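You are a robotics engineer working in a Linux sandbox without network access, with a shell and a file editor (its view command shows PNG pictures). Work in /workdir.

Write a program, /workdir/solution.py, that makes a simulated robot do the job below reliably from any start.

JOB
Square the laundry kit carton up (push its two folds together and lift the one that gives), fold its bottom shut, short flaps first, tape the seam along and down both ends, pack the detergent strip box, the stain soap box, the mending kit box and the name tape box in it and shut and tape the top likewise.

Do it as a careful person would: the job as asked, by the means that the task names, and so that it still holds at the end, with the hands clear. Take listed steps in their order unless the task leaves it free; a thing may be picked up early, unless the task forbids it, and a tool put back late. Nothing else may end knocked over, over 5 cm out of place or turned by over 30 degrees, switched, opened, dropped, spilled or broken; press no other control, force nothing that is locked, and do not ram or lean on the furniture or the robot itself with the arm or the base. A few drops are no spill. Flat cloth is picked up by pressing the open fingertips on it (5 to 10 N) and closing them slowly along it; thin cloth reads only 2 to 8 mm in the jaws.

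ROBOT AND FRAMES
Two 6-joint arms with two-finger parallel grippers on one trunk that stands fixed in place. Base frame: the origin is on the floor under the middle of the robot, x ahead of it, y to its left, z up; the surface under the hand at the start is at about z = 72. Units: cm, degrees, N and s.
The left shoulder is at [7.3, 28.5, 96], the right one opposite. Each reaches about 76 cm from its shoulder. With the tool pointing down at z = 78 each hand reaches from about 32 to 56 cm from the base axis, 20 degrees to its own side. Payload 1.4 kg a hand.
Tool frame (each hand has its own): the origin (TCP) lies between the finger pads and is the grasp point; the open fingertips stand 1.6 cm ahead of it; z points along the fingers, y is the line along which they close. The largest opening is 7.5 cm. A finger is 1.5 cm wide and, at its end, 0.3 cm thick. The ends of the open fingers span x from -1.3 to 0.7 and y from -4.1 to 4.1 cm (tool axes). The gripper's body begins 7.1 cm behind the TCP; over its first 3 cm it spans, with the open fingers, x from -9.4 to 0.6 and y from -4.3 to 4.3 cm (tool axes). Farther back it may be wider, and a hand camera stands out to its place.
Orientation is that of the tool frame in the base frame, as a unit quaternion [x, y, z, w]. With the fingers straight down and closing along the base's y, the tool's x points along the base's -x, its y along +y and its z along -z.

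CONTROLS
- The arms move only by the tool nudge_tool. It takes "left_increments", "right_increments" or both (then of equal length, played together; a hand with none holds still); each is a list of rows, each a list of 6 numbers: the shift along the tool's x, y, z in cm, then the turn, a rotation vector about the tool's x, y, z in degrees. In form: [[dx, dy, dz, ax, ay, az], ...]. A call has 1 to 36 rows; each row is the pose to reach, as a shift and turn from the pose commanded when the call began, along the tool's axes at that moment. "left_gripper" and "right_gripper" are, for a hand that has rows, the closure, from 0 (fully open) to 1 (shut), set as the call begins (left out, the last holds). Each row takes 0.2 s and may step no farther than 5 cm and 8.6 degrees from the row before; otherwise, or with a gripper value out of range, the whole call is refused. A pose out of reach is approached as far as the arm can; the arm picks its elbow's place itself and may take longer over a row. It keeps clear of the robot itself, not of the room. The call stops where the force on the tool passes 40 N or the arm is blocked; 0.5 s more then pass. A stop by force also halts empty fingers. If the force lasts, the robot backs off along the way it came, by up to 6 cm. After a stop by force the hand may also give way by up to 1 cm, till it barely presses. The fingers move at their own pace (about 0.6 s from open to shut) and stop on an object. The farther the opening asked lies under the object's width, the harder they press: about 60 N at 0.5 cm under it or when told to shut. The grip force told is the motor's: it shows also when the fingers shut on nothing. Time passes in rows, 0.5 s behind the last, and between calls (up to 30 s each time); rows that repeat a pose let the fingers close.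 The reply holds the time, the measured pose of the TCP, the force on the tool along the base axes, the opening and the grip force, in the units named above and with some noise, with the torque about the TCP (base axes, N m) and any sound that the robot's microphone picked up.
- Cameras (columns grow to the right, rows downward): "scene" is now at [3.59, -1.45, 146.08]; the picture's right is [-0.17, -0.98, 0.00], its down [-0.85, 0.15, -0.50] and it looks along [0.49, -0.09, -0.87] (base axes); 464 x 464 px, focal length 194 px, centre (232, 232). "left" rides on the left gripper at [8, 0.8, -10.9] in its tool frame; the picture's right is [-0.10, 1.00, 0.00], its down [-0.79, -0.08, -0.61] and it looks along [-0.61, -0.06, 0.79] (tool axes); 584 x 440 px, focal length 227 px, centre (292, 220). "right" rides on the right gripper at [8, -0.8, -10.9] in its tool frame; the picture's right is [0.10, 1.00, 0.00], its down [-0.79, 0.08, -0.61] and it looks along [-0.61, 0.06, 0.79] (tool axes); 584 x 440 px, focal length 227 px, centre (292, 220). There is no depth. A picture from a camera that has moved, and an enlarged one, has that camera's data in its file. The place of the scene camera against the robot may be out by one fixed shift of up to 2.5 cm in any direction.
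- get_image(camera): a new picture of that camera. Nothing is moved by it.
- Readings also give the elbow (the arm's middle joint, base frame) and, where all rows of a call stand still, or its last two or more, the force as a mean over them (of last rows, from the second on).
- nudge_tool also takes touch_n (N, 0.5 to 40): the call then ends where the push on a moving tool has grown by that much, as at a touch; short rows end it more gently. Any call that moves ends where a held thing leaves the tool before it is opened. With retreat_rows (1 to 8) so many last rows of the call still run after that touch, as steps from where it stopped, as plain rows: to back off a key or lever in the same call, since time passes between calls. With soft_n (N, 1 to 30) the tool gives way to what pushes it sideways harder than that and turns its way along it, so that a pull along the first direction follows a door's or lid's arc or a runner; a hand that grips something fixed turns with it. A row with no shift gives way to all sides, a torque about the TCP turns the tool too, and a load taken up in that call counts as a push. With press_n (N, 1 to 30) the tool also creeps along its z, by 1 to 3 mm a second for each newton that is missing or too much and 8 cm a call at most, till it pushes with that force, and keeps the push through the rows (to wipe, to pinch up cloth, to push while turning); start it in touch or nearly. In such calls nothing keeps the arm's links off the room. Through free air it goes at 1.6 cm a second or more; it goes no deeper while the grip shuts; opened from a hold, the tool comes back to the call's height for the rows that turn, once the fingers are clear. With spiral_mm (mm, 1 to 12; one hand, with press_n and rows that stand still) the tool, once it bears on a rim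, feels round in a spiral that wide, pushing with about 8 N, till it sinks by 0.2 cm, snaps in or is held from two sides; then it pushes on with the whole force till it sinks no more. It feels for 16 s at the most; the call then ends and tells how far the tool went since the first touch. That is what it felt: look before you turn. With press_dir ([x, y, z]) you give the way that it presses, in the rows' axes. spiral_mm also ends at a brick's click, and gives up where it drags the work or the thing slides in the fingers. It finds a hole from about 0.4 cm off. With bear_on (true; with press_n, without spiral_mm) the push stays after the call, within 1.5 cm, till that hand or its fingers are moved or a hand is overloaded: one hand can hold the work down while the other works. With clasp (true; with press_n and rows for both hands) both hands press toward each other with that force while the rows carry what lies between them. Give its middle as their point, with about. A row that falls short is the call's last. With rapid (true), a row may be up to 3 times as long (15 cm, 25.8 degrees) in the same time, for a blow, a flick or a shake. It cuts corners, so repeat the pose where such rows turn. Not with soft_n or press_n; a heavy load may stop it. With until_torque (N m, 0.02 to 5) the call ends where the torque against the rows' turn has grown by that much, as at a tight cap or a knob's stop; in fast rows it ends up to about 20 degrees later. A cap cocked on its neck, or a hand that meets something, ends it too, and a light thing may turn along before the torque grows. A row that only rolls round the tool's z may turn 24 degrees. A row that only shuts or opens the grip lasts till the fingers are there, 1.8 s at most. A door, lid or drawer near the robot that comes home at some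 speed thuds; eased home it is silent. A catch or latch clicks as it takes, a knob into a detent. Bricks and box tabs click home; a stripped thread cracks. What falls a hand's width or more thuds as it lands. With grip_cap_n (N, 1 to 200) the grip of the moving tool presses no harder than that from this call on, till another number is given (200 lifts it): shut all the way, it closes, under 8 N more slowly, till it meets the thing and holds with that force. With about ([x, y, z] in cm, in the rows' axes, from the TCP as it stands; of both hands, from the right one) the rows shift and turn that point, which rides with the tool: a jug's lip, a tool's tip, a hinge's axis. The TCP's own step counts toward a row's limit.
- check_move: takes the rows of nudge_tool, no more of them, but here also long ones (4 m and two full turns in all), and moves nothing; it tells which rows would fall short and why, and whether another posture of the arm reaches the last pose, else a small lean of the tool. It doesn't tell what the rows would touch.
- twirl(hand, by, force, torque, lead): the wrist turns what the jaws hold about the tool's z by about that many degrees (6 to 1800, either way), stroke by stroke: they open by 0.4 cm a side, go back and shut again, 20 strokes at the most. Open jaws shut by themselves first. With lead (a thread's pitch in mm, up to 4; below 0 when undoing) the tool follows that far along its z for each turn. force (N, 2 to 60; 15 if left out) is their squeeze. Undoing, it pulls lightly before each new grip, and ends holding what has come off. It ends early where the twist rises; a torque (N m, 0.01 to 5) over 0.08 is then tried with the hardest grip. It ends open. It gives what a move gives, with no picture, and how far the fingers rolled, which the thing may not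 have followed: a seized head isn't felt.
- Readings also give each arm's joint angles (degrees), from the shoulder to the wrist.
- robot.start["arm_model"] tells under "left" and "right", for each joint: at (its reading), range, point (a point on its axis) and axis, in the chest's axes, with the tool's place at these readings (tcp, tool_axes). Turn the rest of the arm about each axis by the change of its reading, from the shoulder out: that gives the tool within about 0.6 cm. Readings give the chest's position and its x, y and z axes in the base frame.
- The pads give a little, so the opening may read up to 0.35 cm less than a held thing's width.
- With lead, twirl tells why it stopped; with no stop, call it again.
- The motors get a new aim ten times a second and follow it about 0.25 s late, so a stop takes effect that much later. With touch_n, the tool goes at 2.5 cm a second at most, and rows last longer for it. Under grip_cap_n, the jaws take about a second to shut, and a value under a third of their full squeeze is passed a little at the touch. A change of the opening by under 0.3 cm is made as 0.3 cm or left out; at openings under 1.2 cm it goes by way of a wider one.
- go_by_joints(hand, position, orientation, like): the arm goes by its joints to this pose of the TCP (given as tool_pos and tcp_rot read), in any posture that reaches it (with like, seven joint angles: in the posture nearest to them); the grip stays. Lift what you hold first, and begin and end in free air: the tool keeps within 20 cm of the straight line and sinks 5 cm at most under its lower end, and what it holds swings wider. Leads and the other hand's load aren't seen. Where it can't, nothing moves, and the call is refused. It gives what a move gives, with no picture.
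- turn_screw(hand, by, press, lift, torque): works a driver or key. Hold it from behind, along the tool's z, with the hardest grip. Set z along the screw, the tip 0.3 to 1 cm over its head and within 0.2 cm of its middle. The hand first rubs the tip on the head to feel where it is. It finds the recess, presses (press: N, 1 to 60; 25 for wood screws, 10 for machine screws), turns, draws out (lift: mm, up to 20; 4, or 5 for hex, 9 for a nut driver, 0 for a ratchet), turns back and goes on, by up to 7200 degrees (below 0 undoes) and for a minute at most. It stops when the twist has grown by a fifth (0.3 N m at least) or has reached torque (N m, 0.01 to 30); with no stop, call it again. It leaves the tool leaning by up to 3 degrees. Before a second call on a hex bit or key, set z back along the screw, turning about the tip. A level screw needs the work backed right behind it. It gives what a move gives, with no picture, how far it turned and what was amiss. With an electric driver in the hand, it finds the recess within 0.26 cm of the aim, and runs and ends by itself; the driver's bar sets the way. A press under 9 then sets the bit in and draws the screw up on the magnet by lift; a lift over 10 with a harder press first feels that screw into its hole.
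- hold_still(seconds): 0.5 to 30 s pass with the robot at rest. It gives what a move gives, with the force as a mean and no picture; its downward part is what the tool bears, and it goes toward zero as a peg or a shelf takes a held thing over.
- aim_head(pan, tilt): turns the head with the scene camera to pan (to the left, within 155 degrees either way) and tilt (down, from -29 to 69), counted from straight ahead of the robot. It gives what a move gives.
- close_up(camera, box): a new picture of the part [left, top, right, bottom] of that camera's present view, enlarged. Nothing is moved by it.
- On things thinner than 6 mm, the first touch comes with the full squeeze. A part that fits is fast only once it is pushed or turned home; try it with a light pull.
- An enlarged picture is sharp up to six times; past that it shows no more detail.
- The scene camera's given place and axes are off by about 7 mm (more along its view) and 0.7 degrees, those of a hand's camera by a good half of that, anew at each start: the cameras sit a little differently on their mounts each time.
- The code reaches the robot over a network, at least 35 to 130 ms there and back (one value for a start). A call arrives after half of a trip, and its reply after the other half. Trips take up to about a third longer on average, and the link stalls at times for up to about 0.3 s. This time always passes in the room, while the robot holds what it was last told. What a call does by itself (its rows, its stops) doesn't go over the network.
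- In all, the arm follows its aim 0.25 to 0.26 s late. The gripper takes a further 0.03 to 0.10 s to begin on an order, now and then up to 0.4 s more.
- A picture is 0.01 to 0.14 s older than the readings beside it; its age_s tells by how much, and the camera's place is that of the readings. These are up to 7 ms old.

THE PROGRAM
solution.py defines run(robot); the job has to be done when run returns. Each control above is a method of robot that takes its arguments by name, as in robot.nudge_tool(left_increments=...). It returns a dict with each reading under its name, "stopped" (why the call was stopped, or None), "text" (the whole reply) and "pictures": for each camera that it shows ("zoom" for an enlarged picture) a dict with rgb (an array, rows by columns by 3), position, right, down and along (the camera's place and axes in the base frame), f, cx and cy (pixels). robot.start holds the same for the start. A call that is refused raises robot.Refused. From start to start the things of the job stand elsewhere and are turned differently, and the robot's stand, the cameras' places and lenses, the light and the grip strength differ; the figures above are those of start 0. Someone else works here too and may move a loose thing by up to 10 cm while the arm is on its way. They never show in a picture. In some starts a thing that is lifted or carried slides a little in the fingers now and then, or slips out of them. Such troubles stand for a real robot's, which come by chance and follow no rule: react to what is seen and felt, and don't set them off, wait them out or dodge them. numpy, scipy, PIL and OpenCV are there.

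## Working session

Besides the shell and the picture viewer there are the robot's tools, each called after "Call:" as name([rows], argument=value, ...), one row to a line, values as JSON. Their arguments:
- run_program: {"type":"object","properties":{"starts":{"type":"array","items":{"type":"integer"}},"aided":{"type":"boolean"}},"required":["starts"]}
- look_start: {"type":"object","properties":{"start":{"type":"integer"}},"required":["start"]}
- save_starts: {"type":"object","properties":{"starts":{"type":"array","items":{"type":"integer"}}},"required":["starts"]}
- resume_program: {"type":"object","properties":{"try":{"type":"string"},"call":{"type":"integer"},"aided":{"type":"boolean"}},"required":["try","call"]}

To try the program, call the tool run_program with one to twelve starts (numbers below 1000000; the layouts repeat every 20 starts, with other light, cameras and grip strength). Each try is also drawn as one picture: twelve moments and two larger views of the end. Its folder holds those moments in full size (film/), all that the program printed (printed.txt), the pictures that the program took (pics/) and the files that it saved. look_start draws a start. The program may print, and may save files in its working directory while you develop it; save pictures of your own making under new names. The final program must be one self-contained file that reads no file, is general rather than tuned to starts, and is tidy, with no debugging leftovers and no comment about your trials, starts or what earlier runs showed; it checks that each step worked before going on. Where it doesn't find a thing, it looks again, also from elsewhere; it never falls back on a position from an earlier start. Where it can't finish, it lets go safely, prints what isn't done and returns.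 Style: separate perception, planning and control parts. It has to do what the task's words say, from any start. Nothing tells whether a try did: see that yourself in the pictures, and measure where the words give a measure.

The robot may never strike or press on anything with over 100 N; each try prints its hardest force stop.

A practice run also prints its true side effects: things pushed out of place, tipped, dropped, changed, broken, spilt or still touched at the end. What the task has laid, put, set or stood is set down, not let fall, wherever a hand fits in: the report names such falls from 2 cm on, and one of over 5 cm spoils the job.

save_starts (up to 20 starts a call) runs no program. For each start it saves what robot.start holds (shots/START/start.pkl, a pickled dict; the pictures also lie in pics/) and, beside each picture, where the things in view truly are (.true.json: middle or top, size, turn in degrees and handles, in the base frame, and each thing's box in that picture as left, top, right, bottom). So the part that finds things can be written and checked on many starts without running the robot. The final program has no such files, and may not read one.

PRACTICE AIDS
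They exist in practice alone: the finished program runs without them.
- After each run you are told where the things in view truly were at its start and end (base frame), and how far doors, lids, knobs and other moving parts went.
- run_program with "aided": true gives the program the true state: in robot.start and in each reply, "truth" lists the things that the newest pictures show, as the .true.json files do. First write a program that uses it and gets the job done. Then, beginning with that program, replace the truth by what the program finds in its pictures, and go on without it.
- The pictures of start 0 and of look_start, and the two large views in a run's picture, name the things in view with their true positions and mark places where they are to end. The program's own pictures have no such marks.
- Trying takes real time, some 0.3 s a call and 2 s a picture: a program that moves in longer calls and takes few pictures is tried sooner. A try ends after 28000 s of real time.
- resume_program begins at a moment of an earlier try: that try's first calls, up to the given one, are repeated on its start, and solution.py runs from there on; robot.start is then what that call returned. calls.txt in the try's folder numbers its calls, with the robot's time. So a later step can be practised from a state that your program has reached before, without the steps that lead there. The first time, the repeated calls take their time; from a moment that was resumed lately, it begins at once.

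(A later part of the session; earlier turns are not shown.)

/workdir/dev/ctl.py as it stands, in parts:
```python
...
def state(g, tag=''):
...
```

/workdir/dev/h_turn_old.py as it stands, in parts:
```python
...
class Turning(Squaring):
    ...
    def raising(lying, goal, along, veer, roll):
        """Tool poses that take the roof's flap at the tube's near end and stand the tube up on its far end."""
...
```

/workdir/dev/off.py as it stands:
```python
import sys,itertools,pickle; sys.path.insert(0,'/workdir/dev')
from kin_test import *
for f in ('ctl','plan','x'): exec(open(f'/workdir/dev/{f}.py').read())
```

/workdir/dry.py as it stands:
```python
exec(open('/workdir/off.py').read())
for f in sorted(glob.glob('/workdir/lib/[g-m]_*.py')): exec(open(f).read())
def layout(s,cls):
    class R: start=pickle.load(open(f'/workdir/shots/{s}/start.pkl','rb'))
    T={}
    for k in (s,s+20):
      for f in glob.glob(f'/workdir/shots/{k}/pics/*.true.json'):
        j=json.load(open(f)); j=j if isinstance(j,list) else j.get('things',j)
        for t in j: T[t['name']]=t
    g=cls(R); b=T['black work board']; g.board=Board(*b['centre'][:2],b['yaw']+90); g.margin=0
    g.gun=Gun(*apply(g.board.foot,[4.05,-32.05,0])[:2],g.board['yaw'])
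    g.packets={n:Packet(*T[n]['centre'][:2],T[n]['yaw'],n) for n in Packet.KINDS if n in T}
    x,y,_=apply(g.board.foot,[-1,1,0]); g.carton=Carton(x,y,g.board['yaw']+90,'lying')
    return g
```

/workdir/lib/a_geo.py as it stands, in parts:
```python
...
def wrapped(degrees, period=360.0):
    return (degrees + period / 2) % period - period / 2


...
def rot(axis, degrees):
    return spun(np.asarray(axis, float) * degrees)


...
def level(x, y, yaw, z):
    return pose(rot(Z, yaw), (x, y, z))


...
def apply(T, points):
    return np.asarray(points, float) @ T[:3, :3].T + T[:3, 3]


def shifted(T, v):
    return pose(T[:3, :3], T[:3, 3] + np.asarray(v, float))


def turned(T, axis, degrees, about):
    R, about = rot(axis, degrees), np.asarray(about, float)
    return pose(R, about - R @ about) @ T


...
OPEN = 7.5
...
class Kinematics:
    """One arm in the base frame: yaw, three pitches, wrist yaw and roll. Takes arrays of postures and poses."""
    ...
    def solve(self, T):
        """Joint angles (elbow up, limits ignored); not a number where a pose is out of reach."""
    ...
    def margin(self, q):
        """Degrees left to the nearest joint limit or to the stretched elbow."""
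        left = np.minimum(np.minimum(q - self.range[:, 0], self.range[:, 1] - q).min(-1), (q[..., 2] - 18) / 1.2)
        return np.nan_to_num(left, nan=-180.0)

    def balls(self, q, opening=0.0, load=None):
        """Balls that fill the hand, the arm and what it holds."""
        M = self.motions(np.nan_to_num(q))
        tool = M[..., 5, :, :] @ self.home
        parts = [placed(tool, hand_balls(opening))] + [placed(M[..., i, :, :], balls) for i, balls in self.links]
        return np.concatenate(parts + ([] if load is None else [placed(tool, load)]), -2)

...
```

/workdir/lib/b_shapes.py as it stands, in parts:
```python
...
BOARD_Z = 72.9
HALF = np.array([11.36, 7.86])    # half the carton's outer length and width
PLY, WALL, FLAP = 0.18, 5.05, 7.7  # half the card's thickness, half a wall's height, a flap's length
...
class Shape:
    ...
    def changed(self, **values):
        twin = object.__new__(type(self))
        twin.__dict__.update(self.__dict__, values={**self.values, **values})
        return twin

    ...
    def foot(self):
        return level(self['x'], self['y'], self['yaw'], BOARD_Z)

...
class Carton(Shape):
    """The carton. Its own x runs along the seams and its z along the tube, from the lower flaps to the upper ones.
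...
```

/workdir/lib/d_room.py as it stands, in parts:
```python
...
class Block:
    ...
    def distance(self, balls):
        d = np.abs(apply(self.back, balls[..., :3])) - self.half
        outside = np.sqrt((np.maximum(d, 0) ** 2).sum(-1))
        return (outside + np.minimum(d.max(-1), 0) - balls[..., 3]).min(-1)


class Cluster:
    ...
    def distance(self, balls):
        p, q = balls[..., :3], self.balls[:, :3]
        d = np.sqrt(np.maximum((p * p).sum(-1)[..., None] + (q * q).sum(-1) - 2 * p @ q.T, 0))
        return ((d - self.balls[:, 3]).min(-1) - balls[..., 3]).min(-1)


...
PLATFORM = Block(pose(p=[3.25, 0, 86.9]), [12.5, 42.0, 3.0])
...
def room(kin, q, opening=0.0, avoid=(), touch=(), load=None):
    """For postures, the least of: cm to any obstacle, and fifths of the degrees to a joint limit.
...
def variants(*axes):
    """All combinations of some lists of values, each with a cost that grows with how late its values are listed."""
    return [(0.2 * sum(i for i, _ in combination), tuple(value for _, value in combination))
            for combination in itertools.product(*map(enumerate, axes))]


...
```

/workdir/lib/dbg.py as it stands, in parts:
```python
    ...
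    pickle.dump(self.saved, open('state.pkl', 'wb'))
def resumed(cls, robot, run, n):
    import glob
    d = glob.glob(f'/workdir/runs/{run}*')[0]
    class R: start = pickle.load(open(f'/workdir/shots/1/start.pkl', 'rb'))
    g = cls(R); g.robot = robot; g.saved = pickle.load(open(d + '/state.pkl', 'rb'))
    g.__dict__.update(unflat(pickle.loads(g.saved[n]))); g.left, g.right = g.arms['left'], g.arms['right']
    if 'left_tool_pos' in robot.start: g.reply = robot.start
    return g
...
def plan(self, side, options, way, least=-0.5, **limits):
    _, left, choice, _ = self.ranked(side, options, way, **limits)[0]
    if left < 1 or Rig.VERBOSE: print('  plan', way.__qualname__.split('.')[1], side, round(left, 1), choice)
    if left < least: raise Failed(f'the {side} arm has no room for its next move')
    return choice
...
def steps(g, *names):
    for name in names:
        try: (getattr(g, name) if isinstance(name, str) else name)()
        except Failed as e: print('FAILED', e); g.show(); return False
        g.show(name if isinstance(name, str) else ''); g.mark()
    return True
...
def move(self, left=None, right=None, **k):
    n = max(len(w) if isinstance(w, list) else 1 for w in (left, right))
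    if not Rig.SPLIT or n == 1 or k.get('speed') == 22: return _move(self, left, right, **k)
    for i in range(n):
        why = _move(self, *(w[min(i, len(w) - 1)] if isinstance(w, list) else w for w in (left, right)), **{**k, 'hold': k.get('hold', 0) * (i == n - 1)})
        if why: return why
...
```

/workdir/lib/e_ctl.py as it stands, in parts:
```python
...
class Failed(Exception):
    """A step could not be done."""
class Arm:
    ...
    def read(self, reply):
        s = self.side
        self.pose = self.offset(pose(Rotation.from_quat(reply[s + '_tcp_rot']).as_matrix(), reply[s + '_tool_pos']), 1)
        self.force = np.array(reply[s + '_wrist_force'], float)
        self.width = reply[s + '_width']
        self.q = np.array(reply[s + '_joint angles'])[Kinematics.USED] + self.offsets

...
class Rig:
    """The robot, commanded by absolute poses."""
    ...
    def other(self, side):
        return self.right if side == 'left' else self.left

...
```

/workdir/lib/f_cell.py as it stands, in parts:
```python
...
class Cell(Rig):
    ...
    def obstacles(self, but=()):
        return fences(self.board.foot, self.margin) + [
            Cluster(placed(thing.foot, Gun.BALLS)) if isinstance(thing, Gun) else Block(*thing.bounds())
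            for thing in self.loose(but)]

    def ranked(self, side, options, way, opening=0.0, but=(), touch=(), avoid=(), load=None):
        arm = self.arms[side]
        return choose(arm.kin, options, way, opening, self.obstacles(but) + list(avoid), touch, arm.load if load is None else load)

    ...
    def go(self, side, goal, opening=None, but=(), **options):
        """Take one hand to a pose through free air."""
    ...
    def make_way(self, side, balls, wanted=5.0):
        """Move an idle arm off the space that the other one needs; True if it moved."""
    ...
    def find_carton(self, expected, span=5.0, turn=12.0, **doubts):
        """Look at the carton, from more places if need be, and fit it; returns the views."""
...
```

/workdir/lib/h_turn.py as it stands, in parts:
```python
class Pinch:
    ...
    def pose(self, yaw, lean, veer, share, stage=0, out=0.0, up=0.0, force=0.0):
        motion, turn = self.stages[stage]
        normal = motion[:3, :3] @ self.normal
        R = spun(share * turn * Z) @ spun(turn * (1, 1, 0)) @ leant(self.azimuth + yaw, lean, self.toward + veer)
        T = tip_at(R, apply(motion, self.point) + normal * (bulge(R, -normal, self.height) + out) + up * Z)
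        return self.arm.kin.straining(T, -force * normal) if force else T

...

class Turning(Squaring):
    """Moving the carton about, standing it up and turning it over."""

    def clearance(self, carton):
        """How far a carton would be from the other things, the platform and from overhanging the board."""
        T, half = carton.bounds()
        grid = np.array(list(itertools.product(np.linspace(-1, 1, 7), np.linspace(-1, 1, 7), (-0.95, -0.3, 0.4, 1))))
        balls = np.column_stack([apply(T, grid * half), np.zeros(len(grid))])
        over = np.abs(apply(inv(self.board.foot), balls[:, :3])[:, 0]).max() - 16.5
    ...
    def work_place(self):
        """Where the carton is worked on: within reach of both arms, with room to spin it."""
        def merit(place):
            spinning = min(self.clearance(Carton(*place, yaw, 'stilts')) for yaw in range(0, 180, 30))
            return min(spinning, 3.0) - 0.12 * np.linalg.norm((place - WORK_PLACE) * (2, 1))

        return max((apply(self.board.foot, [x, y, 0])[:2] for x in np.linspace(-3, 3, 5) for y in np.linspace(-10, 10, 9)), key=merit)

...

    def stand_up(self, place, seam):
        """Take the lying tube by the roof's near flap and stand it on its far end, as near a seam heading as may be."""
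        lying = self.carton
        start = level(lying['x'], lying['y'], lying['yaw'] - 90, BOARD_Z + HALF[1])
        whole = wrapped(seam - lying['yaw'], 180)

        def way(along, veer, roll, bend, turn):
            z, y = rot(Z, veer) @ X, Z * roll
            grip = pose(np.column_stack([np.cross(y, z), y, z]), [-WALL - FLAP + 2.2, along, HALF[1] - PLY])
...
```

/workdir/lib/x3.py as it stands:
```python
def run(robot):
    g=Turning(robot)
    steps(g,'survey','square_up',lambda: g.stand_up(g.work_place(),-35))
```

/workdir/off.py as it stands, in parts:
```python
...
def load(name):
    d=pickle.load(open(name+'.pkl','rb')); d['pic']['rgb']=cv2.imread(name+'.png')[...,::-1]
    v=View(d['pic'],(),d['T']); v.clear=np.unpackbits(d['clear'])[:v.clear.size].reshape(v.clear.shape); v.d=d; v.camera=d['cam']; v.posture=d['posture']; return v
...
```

Call:
run_program(starts=[21,37,24], aided=true)

```text
start 21: the program ran to its end; ended at 169 s after 68 calls; force stops 0; side effects: none; picture: runs/077_start21/film.png
truly, at the start (base frame, cm): laundry kit carton middle [29.7, -7.3, 73.1], turned -92.0 degrees; detergent strip box middle [41.5, 12.1, 74.3], turned -155.0 degrees; laundry kit carton inside top [25.2, -7.2, 80.7], turned -92.0 degrees; stain soap box middle [26.6, 25.6, 74.4], turned -90.0 degrees; mending kit box middle [29.8, 14.7, 74.0], turned -103.0 degrees; name tape box middle [19.8, 24.6, 74.1], turned 100.0 degrees; laundry kit carton left wall middle [29.8, -3.8, 73.7], turned to 2.0 degrees (shut 90.0, open 0.0); laundry kit carton left top flap middle [38.3, -4.1, 73.7], turned to 0.0 degrees (shut 90.0, open 0.0); laundry kit carton front top flap middle [38.6, -7.6, 73.1], turned to 0.0 degrees (shut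 90.0, open 0.0); black work board middle [30.4, -15.9, 72.4], turned -92.0 degrees; laundry kit carton back wall middle [29.2, -22.3, 74.0], turned to 178.0 degrees (shut 90.0, open 0.0); laundry kit carton left bottom flap middle [21.3, -3.6, 73.7], turned to 0.0 degrees (shut 90.0, open 0.0); laundry kit carton front bottom flap middle [20.8, -7.1, 73.1], turned to 0.0 degrees (shut 90.0, open 0.0); laundry kit carton back top flap middle [38.1, -22.6, 74.0], turned to 0.0 degrees (shut 90.0, open 0.0); laundry kit carton back bottom flap middle [20.3, -22.0, 74.0], turned to 0.0 degrees (shut 90.0, open 0.0); carton leaflet middle [65.2, -17.9, 85.3], turned -86.0 degrees
truly, at the end (base frame, cm): laundry kit carton middle [41.4, -15.9, 84.5], turned -31.0 degrees; detergent strip box middle [41.5, 12.1, 74.3], turned -155.0 degrees; laundry kit carton inside top [44.2, -11.3, 91.5], turned -31.0 degrees; stain soap box middle [26.6, 25.6, 74.4], turned -90.0 degrees; mending kit box middle [29.8, 14.7, 74.0], turned -103.0 degrees; name tape box middle [19.8, 24.6, 74.1], turned 100.0 degrees; laundry kit carton back bottom flap middle [44.9, -4.8, 98.7], turned to -10.8 degrees (shut 90.0, open 0.0); laundry kit carton back wall middle [46.2, -2.5, 90.2], turned to 79.4 degrees (shut 90.0, open 0.0); laundry kit carton left bottom flap middle [32.5, -6.2, 95.2], turned to -1.5 degrees (shut 90.0, open 0.0); laundry kit carton left wall middle [34.2, -3.5, 87.4], turned to 100.6 degrees (shut 90.0, open 0.0); laundry kit carton front bottom flap middle [39.7, -18.8, 92.7], turned to 0.2 degrees (shut 90.0, open 0.0); laundry kit carton back top flap middle [48.0, 0.4, 82.0], turned to -1.0 degrees (shut 90.0, open 0.0); laundry kit carton left top flap middle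 [36.0, -0.8, 79.5], turned to 1.3 degrees (shut 90.0, open 0.0); laundry kit carton right bottom flap middle [51.7, -17.7, 95.2], turned to -0.0 degrees (shut 90.0, open 0.0); laundry kit carton right wall middle [53.4, -15.0, 87.4], turned to 100.6 degrees (shut 90.0, open 0.0); black work board middle [30.4, -15.9, 72.4], turned -92.0 degrees
truly, parts that move: laundry kit carton left wall turns from 90 (shut) to 0 (open) degrees: 2 at the start, 2 to 134.7 on the way, 100.6 at the end; laundry kit carton left top flap turns from 90 (shut) to 0 (open) degrees: 0 at the start, 0 to 8.8 on the way, 1.3 at the end; laundry kit carton front top flap turns from 90 (shut) to 0 (open) degrees: 0 at the start, 0 to 14.6 on the way, 3.1 at the end; laundry kit carton back wall turns from 90 (shut) to 0 (open) degrees: 178 at the start, 45.3 to 178 on the way, 79.4 at the end; laundry kit carton left bottom flap turns from 90 (shut) to 0 (open) degrees: 0 at the start, -1.8 to 0 on the way, -1.5 at the end; laundry kit carton front bottom flap turns from 90 (shut) to 0 (open) degrees: 0 at the start, 0 to 0.2 on the way, 0.2 at the end; laundry kit carton back top flap turns from 90 (shut) to 0 (open) degrees: 0 at the start, -3.8 to 0 on the way, -1 at the end; laundry kit carton back bottom flap turns from 90 (shut) to 0 (open) degrees: 0 at the start, -36.5 to 0 on the way, -10.8 at the end
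#24 t=60 survey Lw=2 | [ 29.8 -14.4  73.5] 89 spread=2
#47 t=123 square_up true[ 37.5 -13.7  80.8] seam89 top[ 1.   -0.02 -0.  ] Lw=92 Rw=92 | [ 37.9 -13.4  80.8] 89 spread=90
  stand left 2.4 (np.float64(3.0), np.int64(-35), 1, 44, np.float64(55.84334169347994))
  fit Carton 0.35 3
  fit Carton 0.42 6
  fit Carton 0.42 9
FAILED the carton is not seen as it should be
#68 t=169  true[43.7 -9.1 87.4] seam-28 top[ 0.19  0.33 -0.92] Bb=-11 Lw=101 Rw=101 | [33.9 -8.  85.6] -35

start 37: the program ran to its end; ended at 149 s after 66 calls; force stops 0; side effects: none; picture: runs/077_start37/film.png
truly, at the start (base frame, cm): laundry kit carton middle [33.6, 5.5, 73.1], turned -89.0 degrees; detergent strip box middle [47.8, 25.0, 74.3], turned 145.0 degrees; laundry kit carton inside top [29.1, 5.4, 80.7], turned -89.0 degrees; stain soap box middle [36.9, 30.1, 74.4], turned -92.0 degrees; mending kit box middle [29.0, 27.9, 74.0], turned -86.0 degrees; name tape box middle [23.6, 39.0, 74.1], turned 78.0 degrees; laundry kit carton back bottom flap middle [25.0, -9.7, 74.0], turned to 0.0 degrees (shut 90.0, open 0.0); laundry kit carton front bottom flap middle [24.7, 5.3, 73.1], turned to 0.0 degrees (shut 90.0, open 0.0); laundry kit carton back wall middle [33.9, -9.5, 74.0], turned to 178.0 degrees (shut 90.0, open 0.0); black work board middle [34.8, -3.0, 72.4], turned -89.0 degrees; laundry kit carton left bottom flap middle [25.0, 8.8, 73.7], turned to 0.0 degrees (shut 90.0, open 0.0); laundry kit carton left wall middle [33.5, 9.0, 73.7], turned to 2.0 degrees (shut 90.0, open 0.0); laundry kit carton back top flap middle [42.8, -9.3, 74.0], turned to 0.0 degrees (shut 90.0, open 0.0); laundry kit carton front top flap middle [42.4, 5.7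, 73.1], turned to 0.0 degrees (shut 90.0, open 0.0); laundry kit carton left top flap middle [42.0, 9.2, 73.7], turned to 0.0 degrees (shut 90.0, open 0.0); red tape gun middle [35.9, -35.9, 75.8], turned 1.0 degrees
truly, at the end (base frame, cm): laundry kit carton middle [36.1, -8.8, 73.1], turned -36.0 degrees; detergent strip box middle [47.8, 25.0, 74.3], turned 145.0 degrees; laundry kit carton inside top [33.5, -12.4, 80.7], turned -36.0 degrees; stain soap box middle [36.9, 30.1, 74.4], turned -92.0 degrees; mending kit box middle [29.0, 27.9, 74.0], turned -86.0 degrees; name tape box middle [23.6, 39.0, 74.1], turned 78.0 degrees; laundry kit carton back bottom flap middle [33.2, -16.8, 90.4], turned to -34.1 degrees (shut 90.0, open 0.0); laundry kit carton back wall middle [38.0, -10.2, 88.3], turned to 99.1 degrees (shut 90.0, open 0.0); laundry kit carton left bottom flap middle [23.0, -9.7, 80.7], turned to -0.0 degrees (shut 90.0, open 0.0); laundry kit carton back top flap middle [43.3, -3.1, 88.2], turned to 0.1 degrees (shut 90.0, open 0.0); laundry kit carton left wall middle [28.1, -2.9, 80.7], turned to 80.9 degrees (shut 90.0, open 0.0); laundry kit carton right bottom flap middle [41.1, -23.0, 80.6], turned to -0.0 degrees (shut 90.0, open 0.0); laundry kit carton right wall middle [46.1, -16.1, 80.6], turned to 80.9 degrees (shut 90.0, open 0.0); laundry kit carton left top flap middle [33.2, 3.9, 80.7], turned to 1.5 degrees (shut 90.0, open 0.0); laundry kit carton front bottom flap middle [30.9, -16.0, 73.2], turned to 1.2 degrees (shut 90.0, open 0.0); laundry kit carton right top flap middle [51.1, -9.3, 80.6], turned to -0.1 degrees (shut 90.0, open 0.0)
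truly, parts that move: laundry kit carton back bottom flap turns from 90 (shut) to 0 (open) degrees: 0 at the start, -72.4 to 0 on the way, -34.1 at the end; laundry kit carton front bottom flap turns from 90 (shut) to 0 (open) degrees: 0 at the start, 0 to 1.2 on the way, 1.2 at the end; laundry kit carton back wall turns from 90 (shut) to 0 (open) degrees: 178 at the start, 45 to 178 on the way, 99.1 at the end; laundry kit carton left bottom flap turns from 90 (shut) to 0 (open) degrees: 0 at the start, 0 to 0 on the way, -0 at the end; laundry kit carton left wall turns from 90 (shut) to 0 (open) degrees: 2 at the start, 2 to 135 on the way, 80.9 at the end; laundry kit carton back top flap turns from 90 (shut) to 0 (open) degrees: 0 at the start, 0 to 0.1 on the way, 0.1 at the end; laundry kit carton front top flap turns from 90 (shut) to 0 (open) degrees: 0 at the start, 0 to 1.2 on the way, 1.2 at the end; laundry kit carton left top flap turns from 90 (shut) to 0 (open) degrees: 0 at the start, 0 to 1.6 on the way, 1.5 at the end
  fit stain  0.57 3
  fit name t 0.61 3
#23 t=49 survey Lw=2 | [32.8 -2.4 73.5] -89 spread=2
#46 t=113 square_up true[39.5 -0.4 80.8] seam-87 top[ 1.    0.06 -0.  ] Lw=92 Rw=92 | [39.1 -0.9 80.8] -88 spread=92
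  stand left 3.0 (np.float64(3.0), np.int64(-35), 1, 44, np.float64(52.54073524476581))
  fit Carton 0.43 3
  fit Carton 0.43 6
  fit Carton 0.44 9
FAILED the carton is not seen as it should be
#66 t=149  true[37.1 -9.6 80.7] seam-37 top[ 0.6  0.8 -0. ] Bb=-34 Lw=81 Rw=81 | [35.3 -8.1 85.6] -35

start 24: the program ran to its end; ended at 177 s after 68 calls; force stops 0; side effects: none; picture: runs/077_start24/film.png
truly, at the start (base frame, cm): laundry kit carton middle [39.4, -11.1, 73.1], turned -87.0 degrees; detergent strip box middle [50.8, 8.8, 74.3], turned 100.0 degrees; laundry kit carton inside top [35.0, -11.3, 80.7], turned -87.0 degrees; stain soap box middle [48.2, 23.4, 74.4], turned -94.0 degrees; mending kit box middle [31.5, 13.5, 74.0], turned 153.0 degrees; name tape box middle [29.4, 22.9, 74.1], turned 175.0 degrees; laundry kit carton left bottom flap middle [30.8, -7.9, 73.7], turned to 0.0 degrees (shut 90.0, open 0.0); laundry kit carton front bottom flap middle [30.6, -11.5, 73.1], turned to 0.0 degrees (shut 90.0, open 0.0); laundry kit carton left wall middle [39.3, -7.6, 73.7], turned to 2.0 degrees (shut 90.0, open 0.0); laundry kit carton back bottom flap middle [31.2, -26.4, 74.0], turned to 0.0 degrees (shut 90.0, open 0.0); black work board middle [40.8, -19.5, 72.4], turned -87.0 degrees; laundry kit carton back wall middle [40.1, -26.0, 74.0], turned to 178.0 degrees (shut 90.0, open 0.0); laundry kit carton left top flap middle [47.8, -7.2, 73.7], turned to 0.0 degrees (shut 90.0, open 0.0); laundry kit carton front top flap middle [48.3, -10.7, 73.1], turned to 0.0 degrees (shut 90.0, open 0.0); laundry kit carton right wall middle [40.2, -29.6, 73.3], turned to 2.0 degrees (shut 90.0, open 0.0); laundry kit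 carton back top flap middle [49.0, -25.7, 74.0], turned to 0.0 degrees (shut 90.0, open 0.0)
truly, at the end (base frame, cm): laundry kit carton middle [44.4, -11.2, 85.3], turned -36.0 degrees; detergent strip box middle [50.8, 8.8, 74.3], turned 100.0 degrees; laundry kit carton inside top [48.4, -5.8, 91.1], turned -36.0 degrees; stain soap box middle [48.2, 23.4, 74.4], turned -94.0 degrees; mending kit box middle [31.5, 13.5, 74.0], turned 153.0 degrees; name tape box middle [29.4, 22.9, 74.1], turned 175.0 degrees; laundry kit carton left bottom flap middle [38.8, 0.3, 95.1], turned to -0.1 degrees (shut 90.0, open 0.0); laundry kit carton back bottom flap middle [52.6, 0.4, 97.0], turned to -11.9 degrees (shut 90.0, open 0.0); laundry kit carton left wall middle [39.8, 1.6, 86.8], turned to 91.1 degrees (shut 90.0, open 0.0); laundry kit carton back wall middle [53.1, 1.1, 88.2], turned to 88.9 degrees (shut 90.0, open 0.0); laundry kit carton front bottom flap middle [43.5, -12.6, 94.1], turned to 0.1 degrees (shut 90.0, open 0.0); laundry kit carton right bottom flap middle [56.9, -12.9, 95.1], turned to -0.0 degrees (shut 90.0, open 0.0); laundry kit carton left top flap middle [40.7, 2.8, 78.4], turned to 0.8 degrees (shut 90.0, open 0.0); laundry kit carton back top flap middle [54.1, 2.4, 79.4], turned to 0.5 degrees (shut 90.0, open 0.0); laundry kit carton right wall middle [57.8, -11.7, 86.8], turned to 91.1 degrees (shut 90.0, open 0.0); laundry kit carton front top flap middle [45.5, -9.8, 76.6], turned to 1.3 degrees (shut 90.0, open 0.0)
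truly, parts that move: laundry kit carton left bottom flap turns from 90 (shut) to 0 (open) degrees: 0 at the start, -0.1 to 0 on the way, -0.1 at the end; laundry kit carton front bottom flap turns from 90 (shut) to 0 (open) degrees: 0 at the start, 0 to 0.1 on the way, 0.1 at the end; laundry kit carton left wall turns from 90 (shut) to 0 (open) degrees: 2 at the start, 2 to 135 on the way, 91.1 at the end; laundry kit carton back bottom flap turns from 90 (shut) to 0 (open) degrees: 0 at the start, -35.4 to 0 on the way, -11.9 at the end; laundry kit carton back wall turns from 90 (shut) to 0 (open) degrees: 178 at the start, 45 to 178 on the way, 88.9 at the end; laundry kit carton left top flap turns from 90 (shut) to 0 (open) degrees: 0 at the start, 0 to 0.8 on the way, 0.8 at the end; laundry kit carton front top flap turns from 90 (shut) to 0 (open) degrees: 0 at the start, 0 to 9.5 on the way, 1.3 at the end; laundry kit carton right wall turns from 90 (shut) to 0 (open) degrees: 2 at the start, 2 to 135 on the way, 91.1 at the end
#25 t=66 survey Lw=2 Rw=2 | [ 39.2 -18.5  73.5] -88 spread=2
#51 t=136 square_up true[ 40.3 -17.   80.8] seam-86 top[1.   0.06 0.  ] Lw=92 Rw=92 | [ 39.8 -17.2  80.8] -86 spread=92
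  stand left 3.1 (np.float64(5.5), np.int64(-35), 1, 44, np.float64(51.35026212276554))
  fit Carton 0.4 3
#68 t=177  true[48.8 -5.  86.8] seam-36 top[ 0.11  0.15 -0.98] Bb=-12 Lw=91 Rw=91 | [47.7 -5.7 85.6] -36 spread=90
```

```bash
cd /workdir; python3 -c "
import cv2,numpy as np,glob
rows=[]
for r in ('077_start21','077_start24'):
    f=sorted(glob.glob(f'runs/{r}/v*s.png'))[-2:]+sorted(glob.glob(f'runs/{r}/v*l.png'))[-2:-1]
    a=[cv2.imread(x) for x in f]; print(f)
    rows.append(np.hstack([cv2.resize(i,(400,380)) for i in a]))
cv2.imwrite('v/m.png',np.vstack(rows))"; tail -22 runs/077_start24/calls.txt | cut -c1-150
```

```text
['runs/077_start21/v062s.png', 'runs/077_start21/v066s.png', 'runs/077_start21/v063l.png']
['runs/077_start24/v061s.png', 'runs/077_start24/v066s.png', 'runs/077_start24/v062l.png']
47 130.8 s nudge_tool
48 135.8 s nudge_tool
49 135.9 s close_up
50 136.0 s get_image
51 136.0 s get_image
52 142.2 s nudge_tool
53 145.8 s nudge_tool
54 147.4 s nudge_tool
55 149.3 s nudge_tool
56 154.7 s nudge_tool
57 155.7 s nudge_tool
58 157.7 s nudge_tool
59 159.0 s nudge_tool
60 164.3 s nudge_tool
61 164.3 s close_up
62 164.4 s get_image
63 164.5 s get_image
64 171.9 s nudge_tool
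65 176.8 s nudge_tool
66 176.8 s close_up
67 176.9 s get_image
68 177.0 s get_image
```

View /workdir/v/m.png

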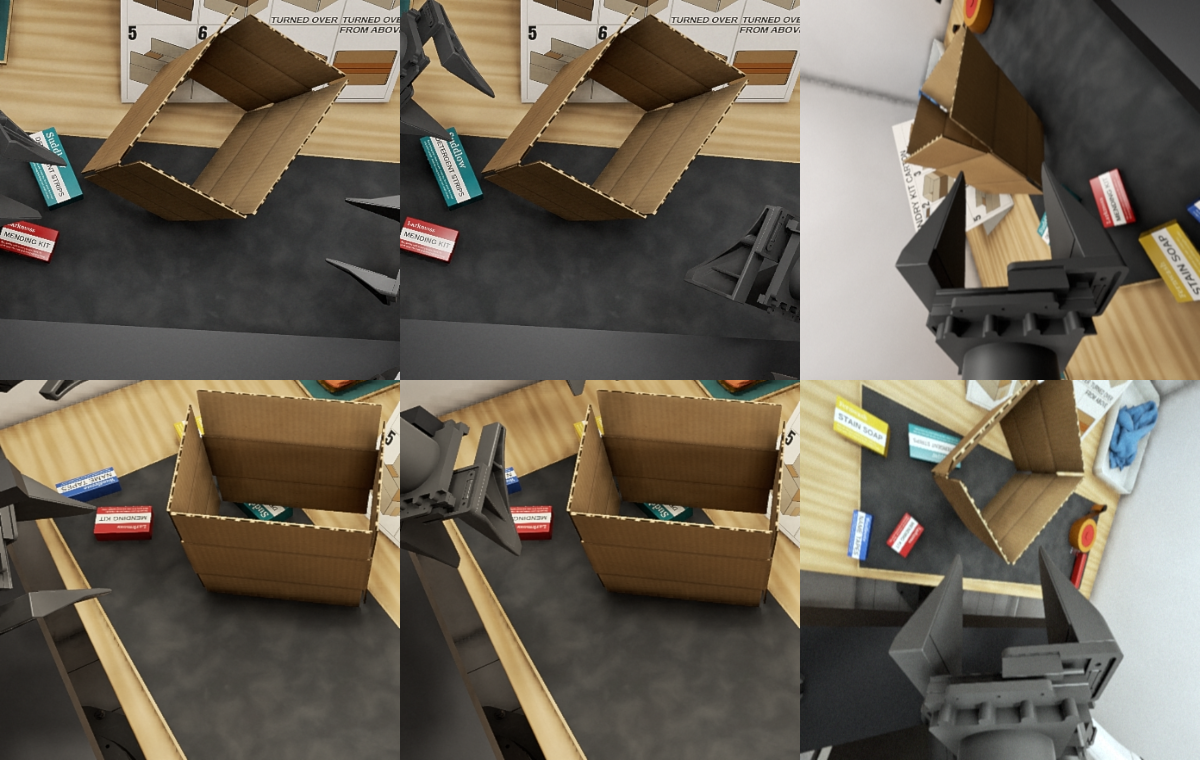

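```bash
cd /workdir; python3 - <<'E'
s=open('lib/h_turn.py').read()
i=s.index('    def stand_up')
s=s[:i]+'''    def raising(self, place, toward):
        """The poses of the lying tube's middle as it is lifted by its near end, swung round and pivoted upright."""
        lying, reach = self.carton, WALL + FLAP

        def tilted(edge, yaw, tilt, up=0.0):
            return level(*edge, yaw, BOARD_Z + up) @ pose(rot(Y, tilt)) @ pose(p=[-reach, 0, HALF[1]])

        yaw, edge = lying['yaw'] - 90, place - HALF[1] * rot(Z, toward)[:2, 0]
        start = tilted(lying.foot[:2, 3] + reach * rot(Z, yaw)[:2, 0], yaw, 0)
        hanging, stages = tilted(edge, toward, HANGING, 1.5), [start]
        for s, tilt, up in ((0, 16, 0), (0, HANGING, 1.5), (0.33, HANGING, 1.5), (0.67, HANGING, 1.5)):
            T = tilted((0, 0), yaw + wrapped(toward - yaw) * s, tilt, up)
            T[:2, 3] = start[:2, 3] * (1 - s) + hanging[:2, 3] * s
            stages.append(T)
        return stages + [hanging] + [tilted(edge, toward, tilt) for tilt in np.linspace(HANGING, 90, 7)]

    def stand_up(self, place):
        """Take the lying tube by the roof's near flap, let it hang, and pivot it upright on its far end."""
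        lying, plans = self.carton, []
        stages = {toward: self.raising(place, toward) for toward in (70, 85, 100, -80, -95, -110)}
        hull = np.array(list(itertools.product(np.linspace(-1, 1, 9), np.linspace(-1, 1, 5), (-1, 1)))) * [WALL + FLAP, *HALF]
        hulls = {toward: np.column_stack([np.vstack([apply(T, hull) for T in way]), np.zeros(len(way) * len(hull))])
                 for toward, way in stages.items()}
        free = {toward: min(obstacle.distance(balls) for obstacle in [PLATFORM, *self.obstacles([lying])]) for toward, balls in hulls.items()}

        def way(along, veer, roll, bend, toward):
            z, y = rot(Z, veer) @ X, Z * roll
            grip = pose(np.column_stack([np.cross(y, z), y, z]), [-WALL - FLAP + 2.4, along, HALF[1] - PLY])
            start, bends = stages[toward][0], [bend, bend - 6] + [24] * 5 + [22, 20, 17, 14, 11, 8]
            bent = start @ shifted(turned(grip, Y, bend, grip[:3, 3]), 0.8 * Z)
            held = [T @ turned(grip, Y, angle, [-WALL, 0, HALF[1]]) for T, angle in zip(stages[toward], bends)]
            return [shifted(bent, -4.5 * start[:3, 0] + 3.5 * Z), bent, *held, shifted(held[-1], 4 * Z)]

        for side, arm in self.arms.items():
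            options = variants(np.array([3, 0, 5.5, -3]) * arm.way, np.array([35, 20, 50, 0, -20]) * -arm.way, (1, -1), (30, 37, 44), stages)
            options = [(0.5 * cost + 0.03 * choice[3] + max(0.0, 2 - free[choice[4]]), choice) for cost, choice in options]
            plans.append((*self.ranked(side, options, way, 5.0, but=[lying])[0][:3], side))
        _, left, choice, side = max(plans, key=lambda plan: plan[0])
        print('  stand', side, round(left, 1), np.array(choice), round(free[choice[4]], 1))
        if left < -0.5:
            raise Failed('no hand can stand the carton up')
        arm, poses = self.arms[side], way(*choice)
        self.make_way(self.other(side).side, np.vstack([*arm.kin.balls(arm.kin.solve(np.array(poses)), OPEN), hulls[choice[4]][::3]]))
        self.go(side, poses[0], 5.0)
        self.move(**{side: [shifted(poses[1], -2.5 * stages[choice[4]][0][:3, 0]), poses[1]]}, speed=8)
        self.move(**{side: poses[2]}, speed=3, grip={side: 0.0}, hold=2)
        self.move(**{side: poses[3:8]}, speed=8, spin=25, hold=3)
        self.move(**{side: shifted(poses[8], -2.5 * Z)}, speed=1.5, touch_n=4)
        low = np.clip(arm.aim[2, 3] - poses[8][2, 3], -2.5, 1.0) - 0.15
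        self.move(**{side: [shifted(T, low * Z * k) for T, k in zip(poses[9:-1], (1, 1, 0.9, 0.7, 0.4, 0))]}, speed=5)
        self.move(**{side: shifted(arm.aim, -2 * Z)}, speed=2, touch_n=4)
        self.move(**{side: arm.aim}, grip={side: 4.0}, hold=3)
        self.move(**{side: shifted(arm.aim, 7 * Z)}, speed=10)
        self.find_carton(Carton(*place, choice[4] - 90, 'stilts'), 6, 20, spread=6)
'''
s=s.replace('''class Turning(Squaring):''','''HANGING = 35.0  # the tube's tilt when it hangs from a hinge of its roof


class Turning(Squaring):''')
open('lib/h_turn.py','w').write(s)
E
cat > /tmp/t.py <<'E'
exec(open('/workdir/dry.py').read())
class Stop(Exception): pass
def stop(*a,**k): raise Stop
for s in (1,2,4,6,8,13,14,17,19,9,0):
  g=layout(s,Turning); w=g.work_place(); g.make_way=stop
  B=g.carton.foot@pose(rot(Z,-90)); o=np.clip((39-B[0,3])/B[0,0],0,8); x,y,_=apply(B,[o,0,0]); g.carton=g.carton.changed(x=x,y=y)
  t=time.time(); print(s,g.carton.foot[:2,3].round(),w.round(),end='')
  try: g.stand_up(w)
  except (Stop,Failed): pass
print(time.time()-t)
E
python3 /tmp/t.py
```

```text
1 [ 37. -15.] [34. -9.]  stand right -0.4 [ -3.  50.  -1.  44. -80.] -0.4
2 [ 39. -10.] [37. -8.]  stand right 1.5 [  3.  50.  -1.  44. -80.] 2.4
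4 [ 40. -19.] [ 37. -10.]  stand right 0.9 [ -0.  50.  -1.  44. -80.] 2.4
6 [ 39. -17.] [ 37. -15.]  stand right 0.9 [ -5.5  50.   -1.   44.  -80. ] 2.0
8 [ 41. -15.] [ 39. -13.]  stand right 1.0 [  3.  50.  -1.  44. -80.] 4.4
13 [ 39. -16.] [37. -9.]  stand right 0.6 [ -5.5  50.   -1.   44.  -80. ] 2.0
14 [40. -4.] [ 38. -10.]  stand right 3.4 [  3.  50.  -1.  44. -80.] 3.3
17 [39. -2.] [36. -8.]  stand right 1.5 [ -0.  50.  -1.  37. -80.] 1.8
19 [39. -1.] [ 37. -10.]  stand right 2.8 [ -0.  50.  -1.  44. -80.] 2.1
9 [ 36. -32.] [ 37. -24.]  stand right 1.6 [  3.  35.  -1.  44. -80.] -0.2
0 [ 35. -32.] [ 33. -28.]  stand right 0.3 [ -0.  20.  -1.  30. -80.] -0.2
0.3421337604522705
```

```bash
cd /workdir; cat > /tmp/t.py <<'E'
src=open('/workdir/lib/h_turn.py').read()
exec(open('/workdir/dry.py').read())
src=src.replace("(70, 85, 100, -80, -95, -110)","(55, 70, 85, -50, -65, -80, -95)").replace("[35, 20, 50, 0, -20]","[35, 20, 50, 65, 0, -20]")
src=src.replace("            plans.append((*self.ranked(side, options, way, 5.0","""            R=self.ranked(side, options, way, 5.0, but=[lying]); o=''
            for t in stages:
                b=max((r for r in R if r[2][4]==t),key=lambda r:r[1])
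                if b[1]>-1:
                    rm=room(arm.kin,b[3],5.0,self.obstacles([lying])); k=rm.argmin(); o+=f" {side[0]}{t}:{b[1]:.1f}@{k}{'J' if abs(arm.kin.margin(b[3][k])/5-rm[k])<.01 else 'o'}/{free[t]:.1f}"
            print(o,end='')
            plans.append((*self.ranked(side, options, way, 5.0""")
exec(src)
class Stop(Exception): pass
def stop(*a,**k): raise Stop
for s in (1,2,4,6,13,14,17,9):
 for dx in (0,2.5):
  g=layout(s,Turning); w=g.work_place()+[dx,0]; g.make_way=stop
  B=g.carton.foot@pose(rot(Z,-90)); o=np.clip((39-B[0,3])/B[0,0],0,8); x,y,_=apply(B,[o,0,0]); g.carton=g.carton.changed(x=x,y=y)
  t=time.time(); print(s,g.carton.foot[:2,3].round(),w.round(),end='')
  try: g.stand_up(w)
  except (Stop,Failed): pass
E
python3 /tmp/t.py | sed 's/  stand.*//'
```

```text
1 [ 37. -15.] [34. -9.] l55:1.8@7o/-2.7 r-50:1.4@1J/-2.7 r-65:0.5@7J/-2.7 r-80:-0.1@1J/-0.4 r-95:-0.9@1J/-0.6
1 [ 37. -15.] [36. -9.] l55:1.8@0o/-2.7 r-50:1.4@1J/-2.7 r-65:0.8@1J/-2.0 r-80:-0.0@1J/-0.2 r-95:-0.1@7J/-1.4
2 [ 39. -10.] [37. -8.] l55:2.8@0o/-2.7 r-50:3.2@1J/-2.7 r-65:1.5@1J/-1.0 r-80:1.5@1J/2.4 r-95:0.1@0J/2.0
2 [ 39. -10.] [40. -8.] l55:2.8@0o/-1.8 l70:0.7@7J/2.0 r-50:3.2@1J/-2.4 r-65:1.5@1J/1.1 r-80:1.2@7J/2.6 r-95:0.1@0J/1.2
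4 [ 40. -19.] [ 37. -10.] l55:2.8@7o/-2.7 r-50:1.3@1J/-2.7 r-65:1.3@1J/-0.9 r-80:1.1@0J/2.4 r-95:1.1@0J/0.9
4 [ 40. -19.] [ 40. -10.] l55:3.3@0o/-1.8 r-50:1.3@1J/-2.4 r-65:1.3@1J/1.4 r-80:1.1@0J/-0.1 r-95:1.1@0J/1.0
6 [ 39. -17.] [ 37. -15.] l55:-0.3@7o/-2.7 r55:-0.2@15J/-2.7 r-50:2.1@7J/-2.7 r-65:1.3@1J/-1.7 r-80:0.9@1J/2.0 r-95:0.2@1J/3.1
6 [ 39. -17.] [ 39. -15.] l55:0.8@8o/-2.4 r55:-0.6@7J/-2.4 r-50:2.3@7J/-2.4 r-65:1.3@1J/0.7 r-80:0.9@1J/3.7 r-95:0.2@1J/2.3
13 [ 39. -16.] [37. -9.] l55:2.8@8o/-2.7 r-50:1.5@1J/-2.7 r-65:1.0@7J/-1.7 r-80:0.9@1J/2.0 r-95:0.8@7J/1.6
13 [ 39. -16.] [39. -9.] l55:2.9@0o/-2.4 r-50:1.5@1J/-2.4 r-65:1.2@7J/0.7 r-80:0.9@1J/2.2 r-95:0.9@1J/0.8
14 [40. -4.] [ 38. -10.] l55:2.9@7o/-2.4 r-50:3.6@0o/-2.7 r-65:3.4@0J/-0.2 r-80:3.4@0J/3.3 r-95:1.7@0J/5.3
14 [40. -4.] [ 40. -10.] l55:3.7@0o/-1.0 r-50:3.6@0o/-2.4 r-65:3.4@0J/2.0 r-80:3.4@0J/5.0 r-95:1.7@0J/5.4
17 [39. -2.] [36. -8.] l55:2.8@0o/-2.7 r-50:3.2@0o/-2.7 r-65:2.9@0o/-1.8 r-80:2.1@0J/1.8 r-95:2.1@0J/1.3
17 [39. -2.] [39. -8.] l55:2.8@0o/-2.4 l70:0.8@0J/1.5 r-50:3.2@0o/-2.4 r-65:2.9@0o/0.6 r-80:2.1@0J/1.9 r-95:2.1@7J/0.6
9 [ 36. -32.] [ 37. -24.] r-50:2.7@15J/-2.7 r-65:1.9@7J/-1.3 r-80:1.6@1o/-0.2 r-95:0.0@7J/-0.2
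9 [ 36. -32.] [ 39. -24.] r-50:2.4@15J/-2.4 r-65:2.2@7J/-0.2 r-80:1.6@1o/-0.2 r-95:-0.1@7J/-0.2
```

```bash
cd /workdir; python3 - <<'E'
s=open('lib/dbg.py').read()
s=s.replace('''def resumed(cls, robot, run, n):
    import glob
    d = glob.glob(f'/workdir/runs/{run}*')[0]
''','''def resumed(cls, robot):
    import glob, os
    best = []
    for f in sorted(glob.glob('/workdir/runs/*/state.pkl'))[::-1][:60]:
        for n, b in pickle.load(open(f, 'rb')).items():
            arms = pickle.loads(b)['arms']
            best.append((round(sum(np.abs(a[2]['q'] - a[2]['offsets'] - np.array(robot.start[s + '_joint angles'])[Kinematics.USED]).sum() for s, a in arms.items()), 1), len(best), os.path.dirname(f), n))
    miss, _, d, n = min(best); print('resumed', d[-11:], n, miss)
''')
open('lib/dbg.py','w').write(s)
s=open('lib/h_turn.py').read()
s=s.replace("(70, 85, 100, -80, -95, -110)","(-80, -72, -90, 70, 80)").replace("[35, 20, 50, 0, -20]","[35, 50, 20, 62, 0]")
open('lib/h_turn.py','w').write(s)
open('lib/x3.py','w').write('''def run(robot):
    g=resumed(Turning,robot); Rig.VERBOSE=g.body=True
    steps(g,lambda: g.stand_up(g.work_place()))
''')
E
./mk a_ b_ c_ d_ e_ f_ g_ h_ dbg x3
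```

```text
(no output)
```

Call:
resume_program(try="077_start37", call=46, aided=true)

```text
start 37: the program crashed; ended at 113 s after 0 calls; force stops 0; side effects: none; picture: runs/078_start37/film.png
truly, at the start (base frame, cm): laundry kit carton middle [33.6, 5.5, 73.1], turned -89.0 degrees; detergent strip box middle [47.8, 25.0, 74.3], turned 145.0 degrees; laundry kit carton inside top [29.1, 5.4, 80.7], turned -89.0 degrees; stain soap box middle [36.9, 30.1, 74.4], turned -92.0 degrees; mending kit box middle [29.0, 27.9, 74.0], turned -86.0 degrees; name tape box middle [23.6, 39.0, 74.1], turned 78.0 degrees; laundry kit carton back bottom flap middle [25.0, -9.7, 74.0], turned to 0.0 degrees (shut 90.0, open 0.0); laundry kit carton front bottom flap middle [24.7, 5.3, 73.1], turned to 0.0 degrees (shut 90.0, open 0.0); laundry kit carton back wall middle [33.9, -9.5, 74.0], turned to 178.0 degrees (shut 90.0, open 0.0); black work board middle [34.8, -3.0, 72.4], turned -89.0 degrees; laundry kit carton left bottom flap middle [25.0, 8.8, 73.7], turned to 0.0 degrees (shut 90.0, open 0.0); laundry kit carton left wall middle [33.5, 9.0, 73.7], turned to 2.0 degrees (shut 90.0, open 0.0); laundry kit carton back top flap middle [42.8, -9.3, 74.0], turned to 0.0 degrees (shut 90.0, open 0.0); laundry kit carton front top flap middle [42.4, 5.7, 73.1], turned to 0.0 degrees (shut 90.0, open 0.0); laundry kit carton left top flap middle [42.0, 9.2, 73.7], turned to 0.0 degrees (shut 90.0, open 0.0); red tape gun middle [35.9, -35.9, 75.8], turned 1.0 degrees
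truly, at the end (base frame, cm): laundry kit carton middle [39.5, -0.8, 73.1], turned -87.0 degrees; detergent strip box middle [47.8, 25.0, 74.3], turned 145.0 degrees; stain soap box middle [36.9, 30.1, 74.4], turned -92.0 degrees; mending kit box middle [29.0, 27.9, 74.0], turned -86.0 degrees; name tape box middle [23.6, 39.0, 74.1], turned 78.0 degrees; laundry kit carton left bottom flap middle [30.4, 10.3, 80.8], turned to -0.0 degrees (shut 90.0, open 0.0); laundry kit carton left wall middle [38.9, 10.7, 80.8], turned to 92.5 degrees (shut 90.0, open 0.0); laundry kit carton back bottom flap middle [30.6, -0.6, 88.4], turned to 0.0 degrees (shut 90.0, open 0.0); laundry kit carton right bottom flap middle [31.6, -12.1, 80.8], turned to -0.0 degrees (shut 90.0, open 0.0); laundry kit carton back wall middle [39.5, -0.1, 88.4], turned to 87.5 degrees (shut 90.0, open 0.0); laundry kit carton right wall middle [40.1, -11.6, 80.8], turned to 92.5 degrees (shut 90.0, open 0.0); laundry kit carton left top flap middle [47.3, 11.2, 80.8], turned to 0.0 degrees (shut 90.0, open 0.0); laundry kit carton back top flap middle [48.3, 0.4, 88.4], turned to 0.0 degrees (shut 90.0, open 0.0); laundry kit carton right top flap middle [48.6, -11.1, 80.8], turned to -0.0 degrees (shut 90.0, open 0.0); red tape gun middle [35.9, -35.9, 75.8], turned 1.0 degrees; laundry kit carton front bottom flap middle [30.6, -1.2, 73.1], turned to 0.7 degrees (shut 90.0, open 0.0)
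truly, parts that move: laundry kit carton back bottom flap turns from 90 (shut) to 0 (open) degrees: 0 at the start, 0 to 0 on the way, 0 at the end; laundry kit carton front bottom flap turns from 90 (shut) to 0 (open) degrees: 0 at the start, 0 to 0.7 on the way, 0.7 at the end; laundry kit carton back wall turns from 90 (shut) to 0 (open) degrees: 178 at the start, 45 to 178 on the way, 87.5 at the end; laundry kit carton left bottom flap turns from 90 (shut) to 0 (open) degrees: 0 at the start, 0 to 0 on the way, -0 at the end; laundry kit carton left wall turns from 90 (shut) to 0 (open) degrees: 2 at the start, 2 to 135 on the way, 92.5 at the end; laundry kit carton back top flap turns from 90 (shut) to 0 (open) degrees: 0 at the start, 0 to 0 on the way, 0 at the end; laundry kit carton front top flap turns from 90 (shut) to 0 (open) degrees: 0 at the start, 0 to 0.3 on the way, 0.3 at the end; laundry kit carton left top flap turns from 90 (shut) to 0 (open) degrees: 0 at the start, 0 to 0 on the way, 0 at the end
Traceback (most recent call last):
  File "solution.py", line 1692, in run
    g=resumed(Turning,robot); Rig.VERBOSE=g.body=True
  File "solution.py", line 1627, in resumed
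    arms = pickle.loads(b)['arms']
           ~~~~~~~~~~~~~~~^^^^^^^^
TypeError: tuple indices must be integers or slices, not str
```

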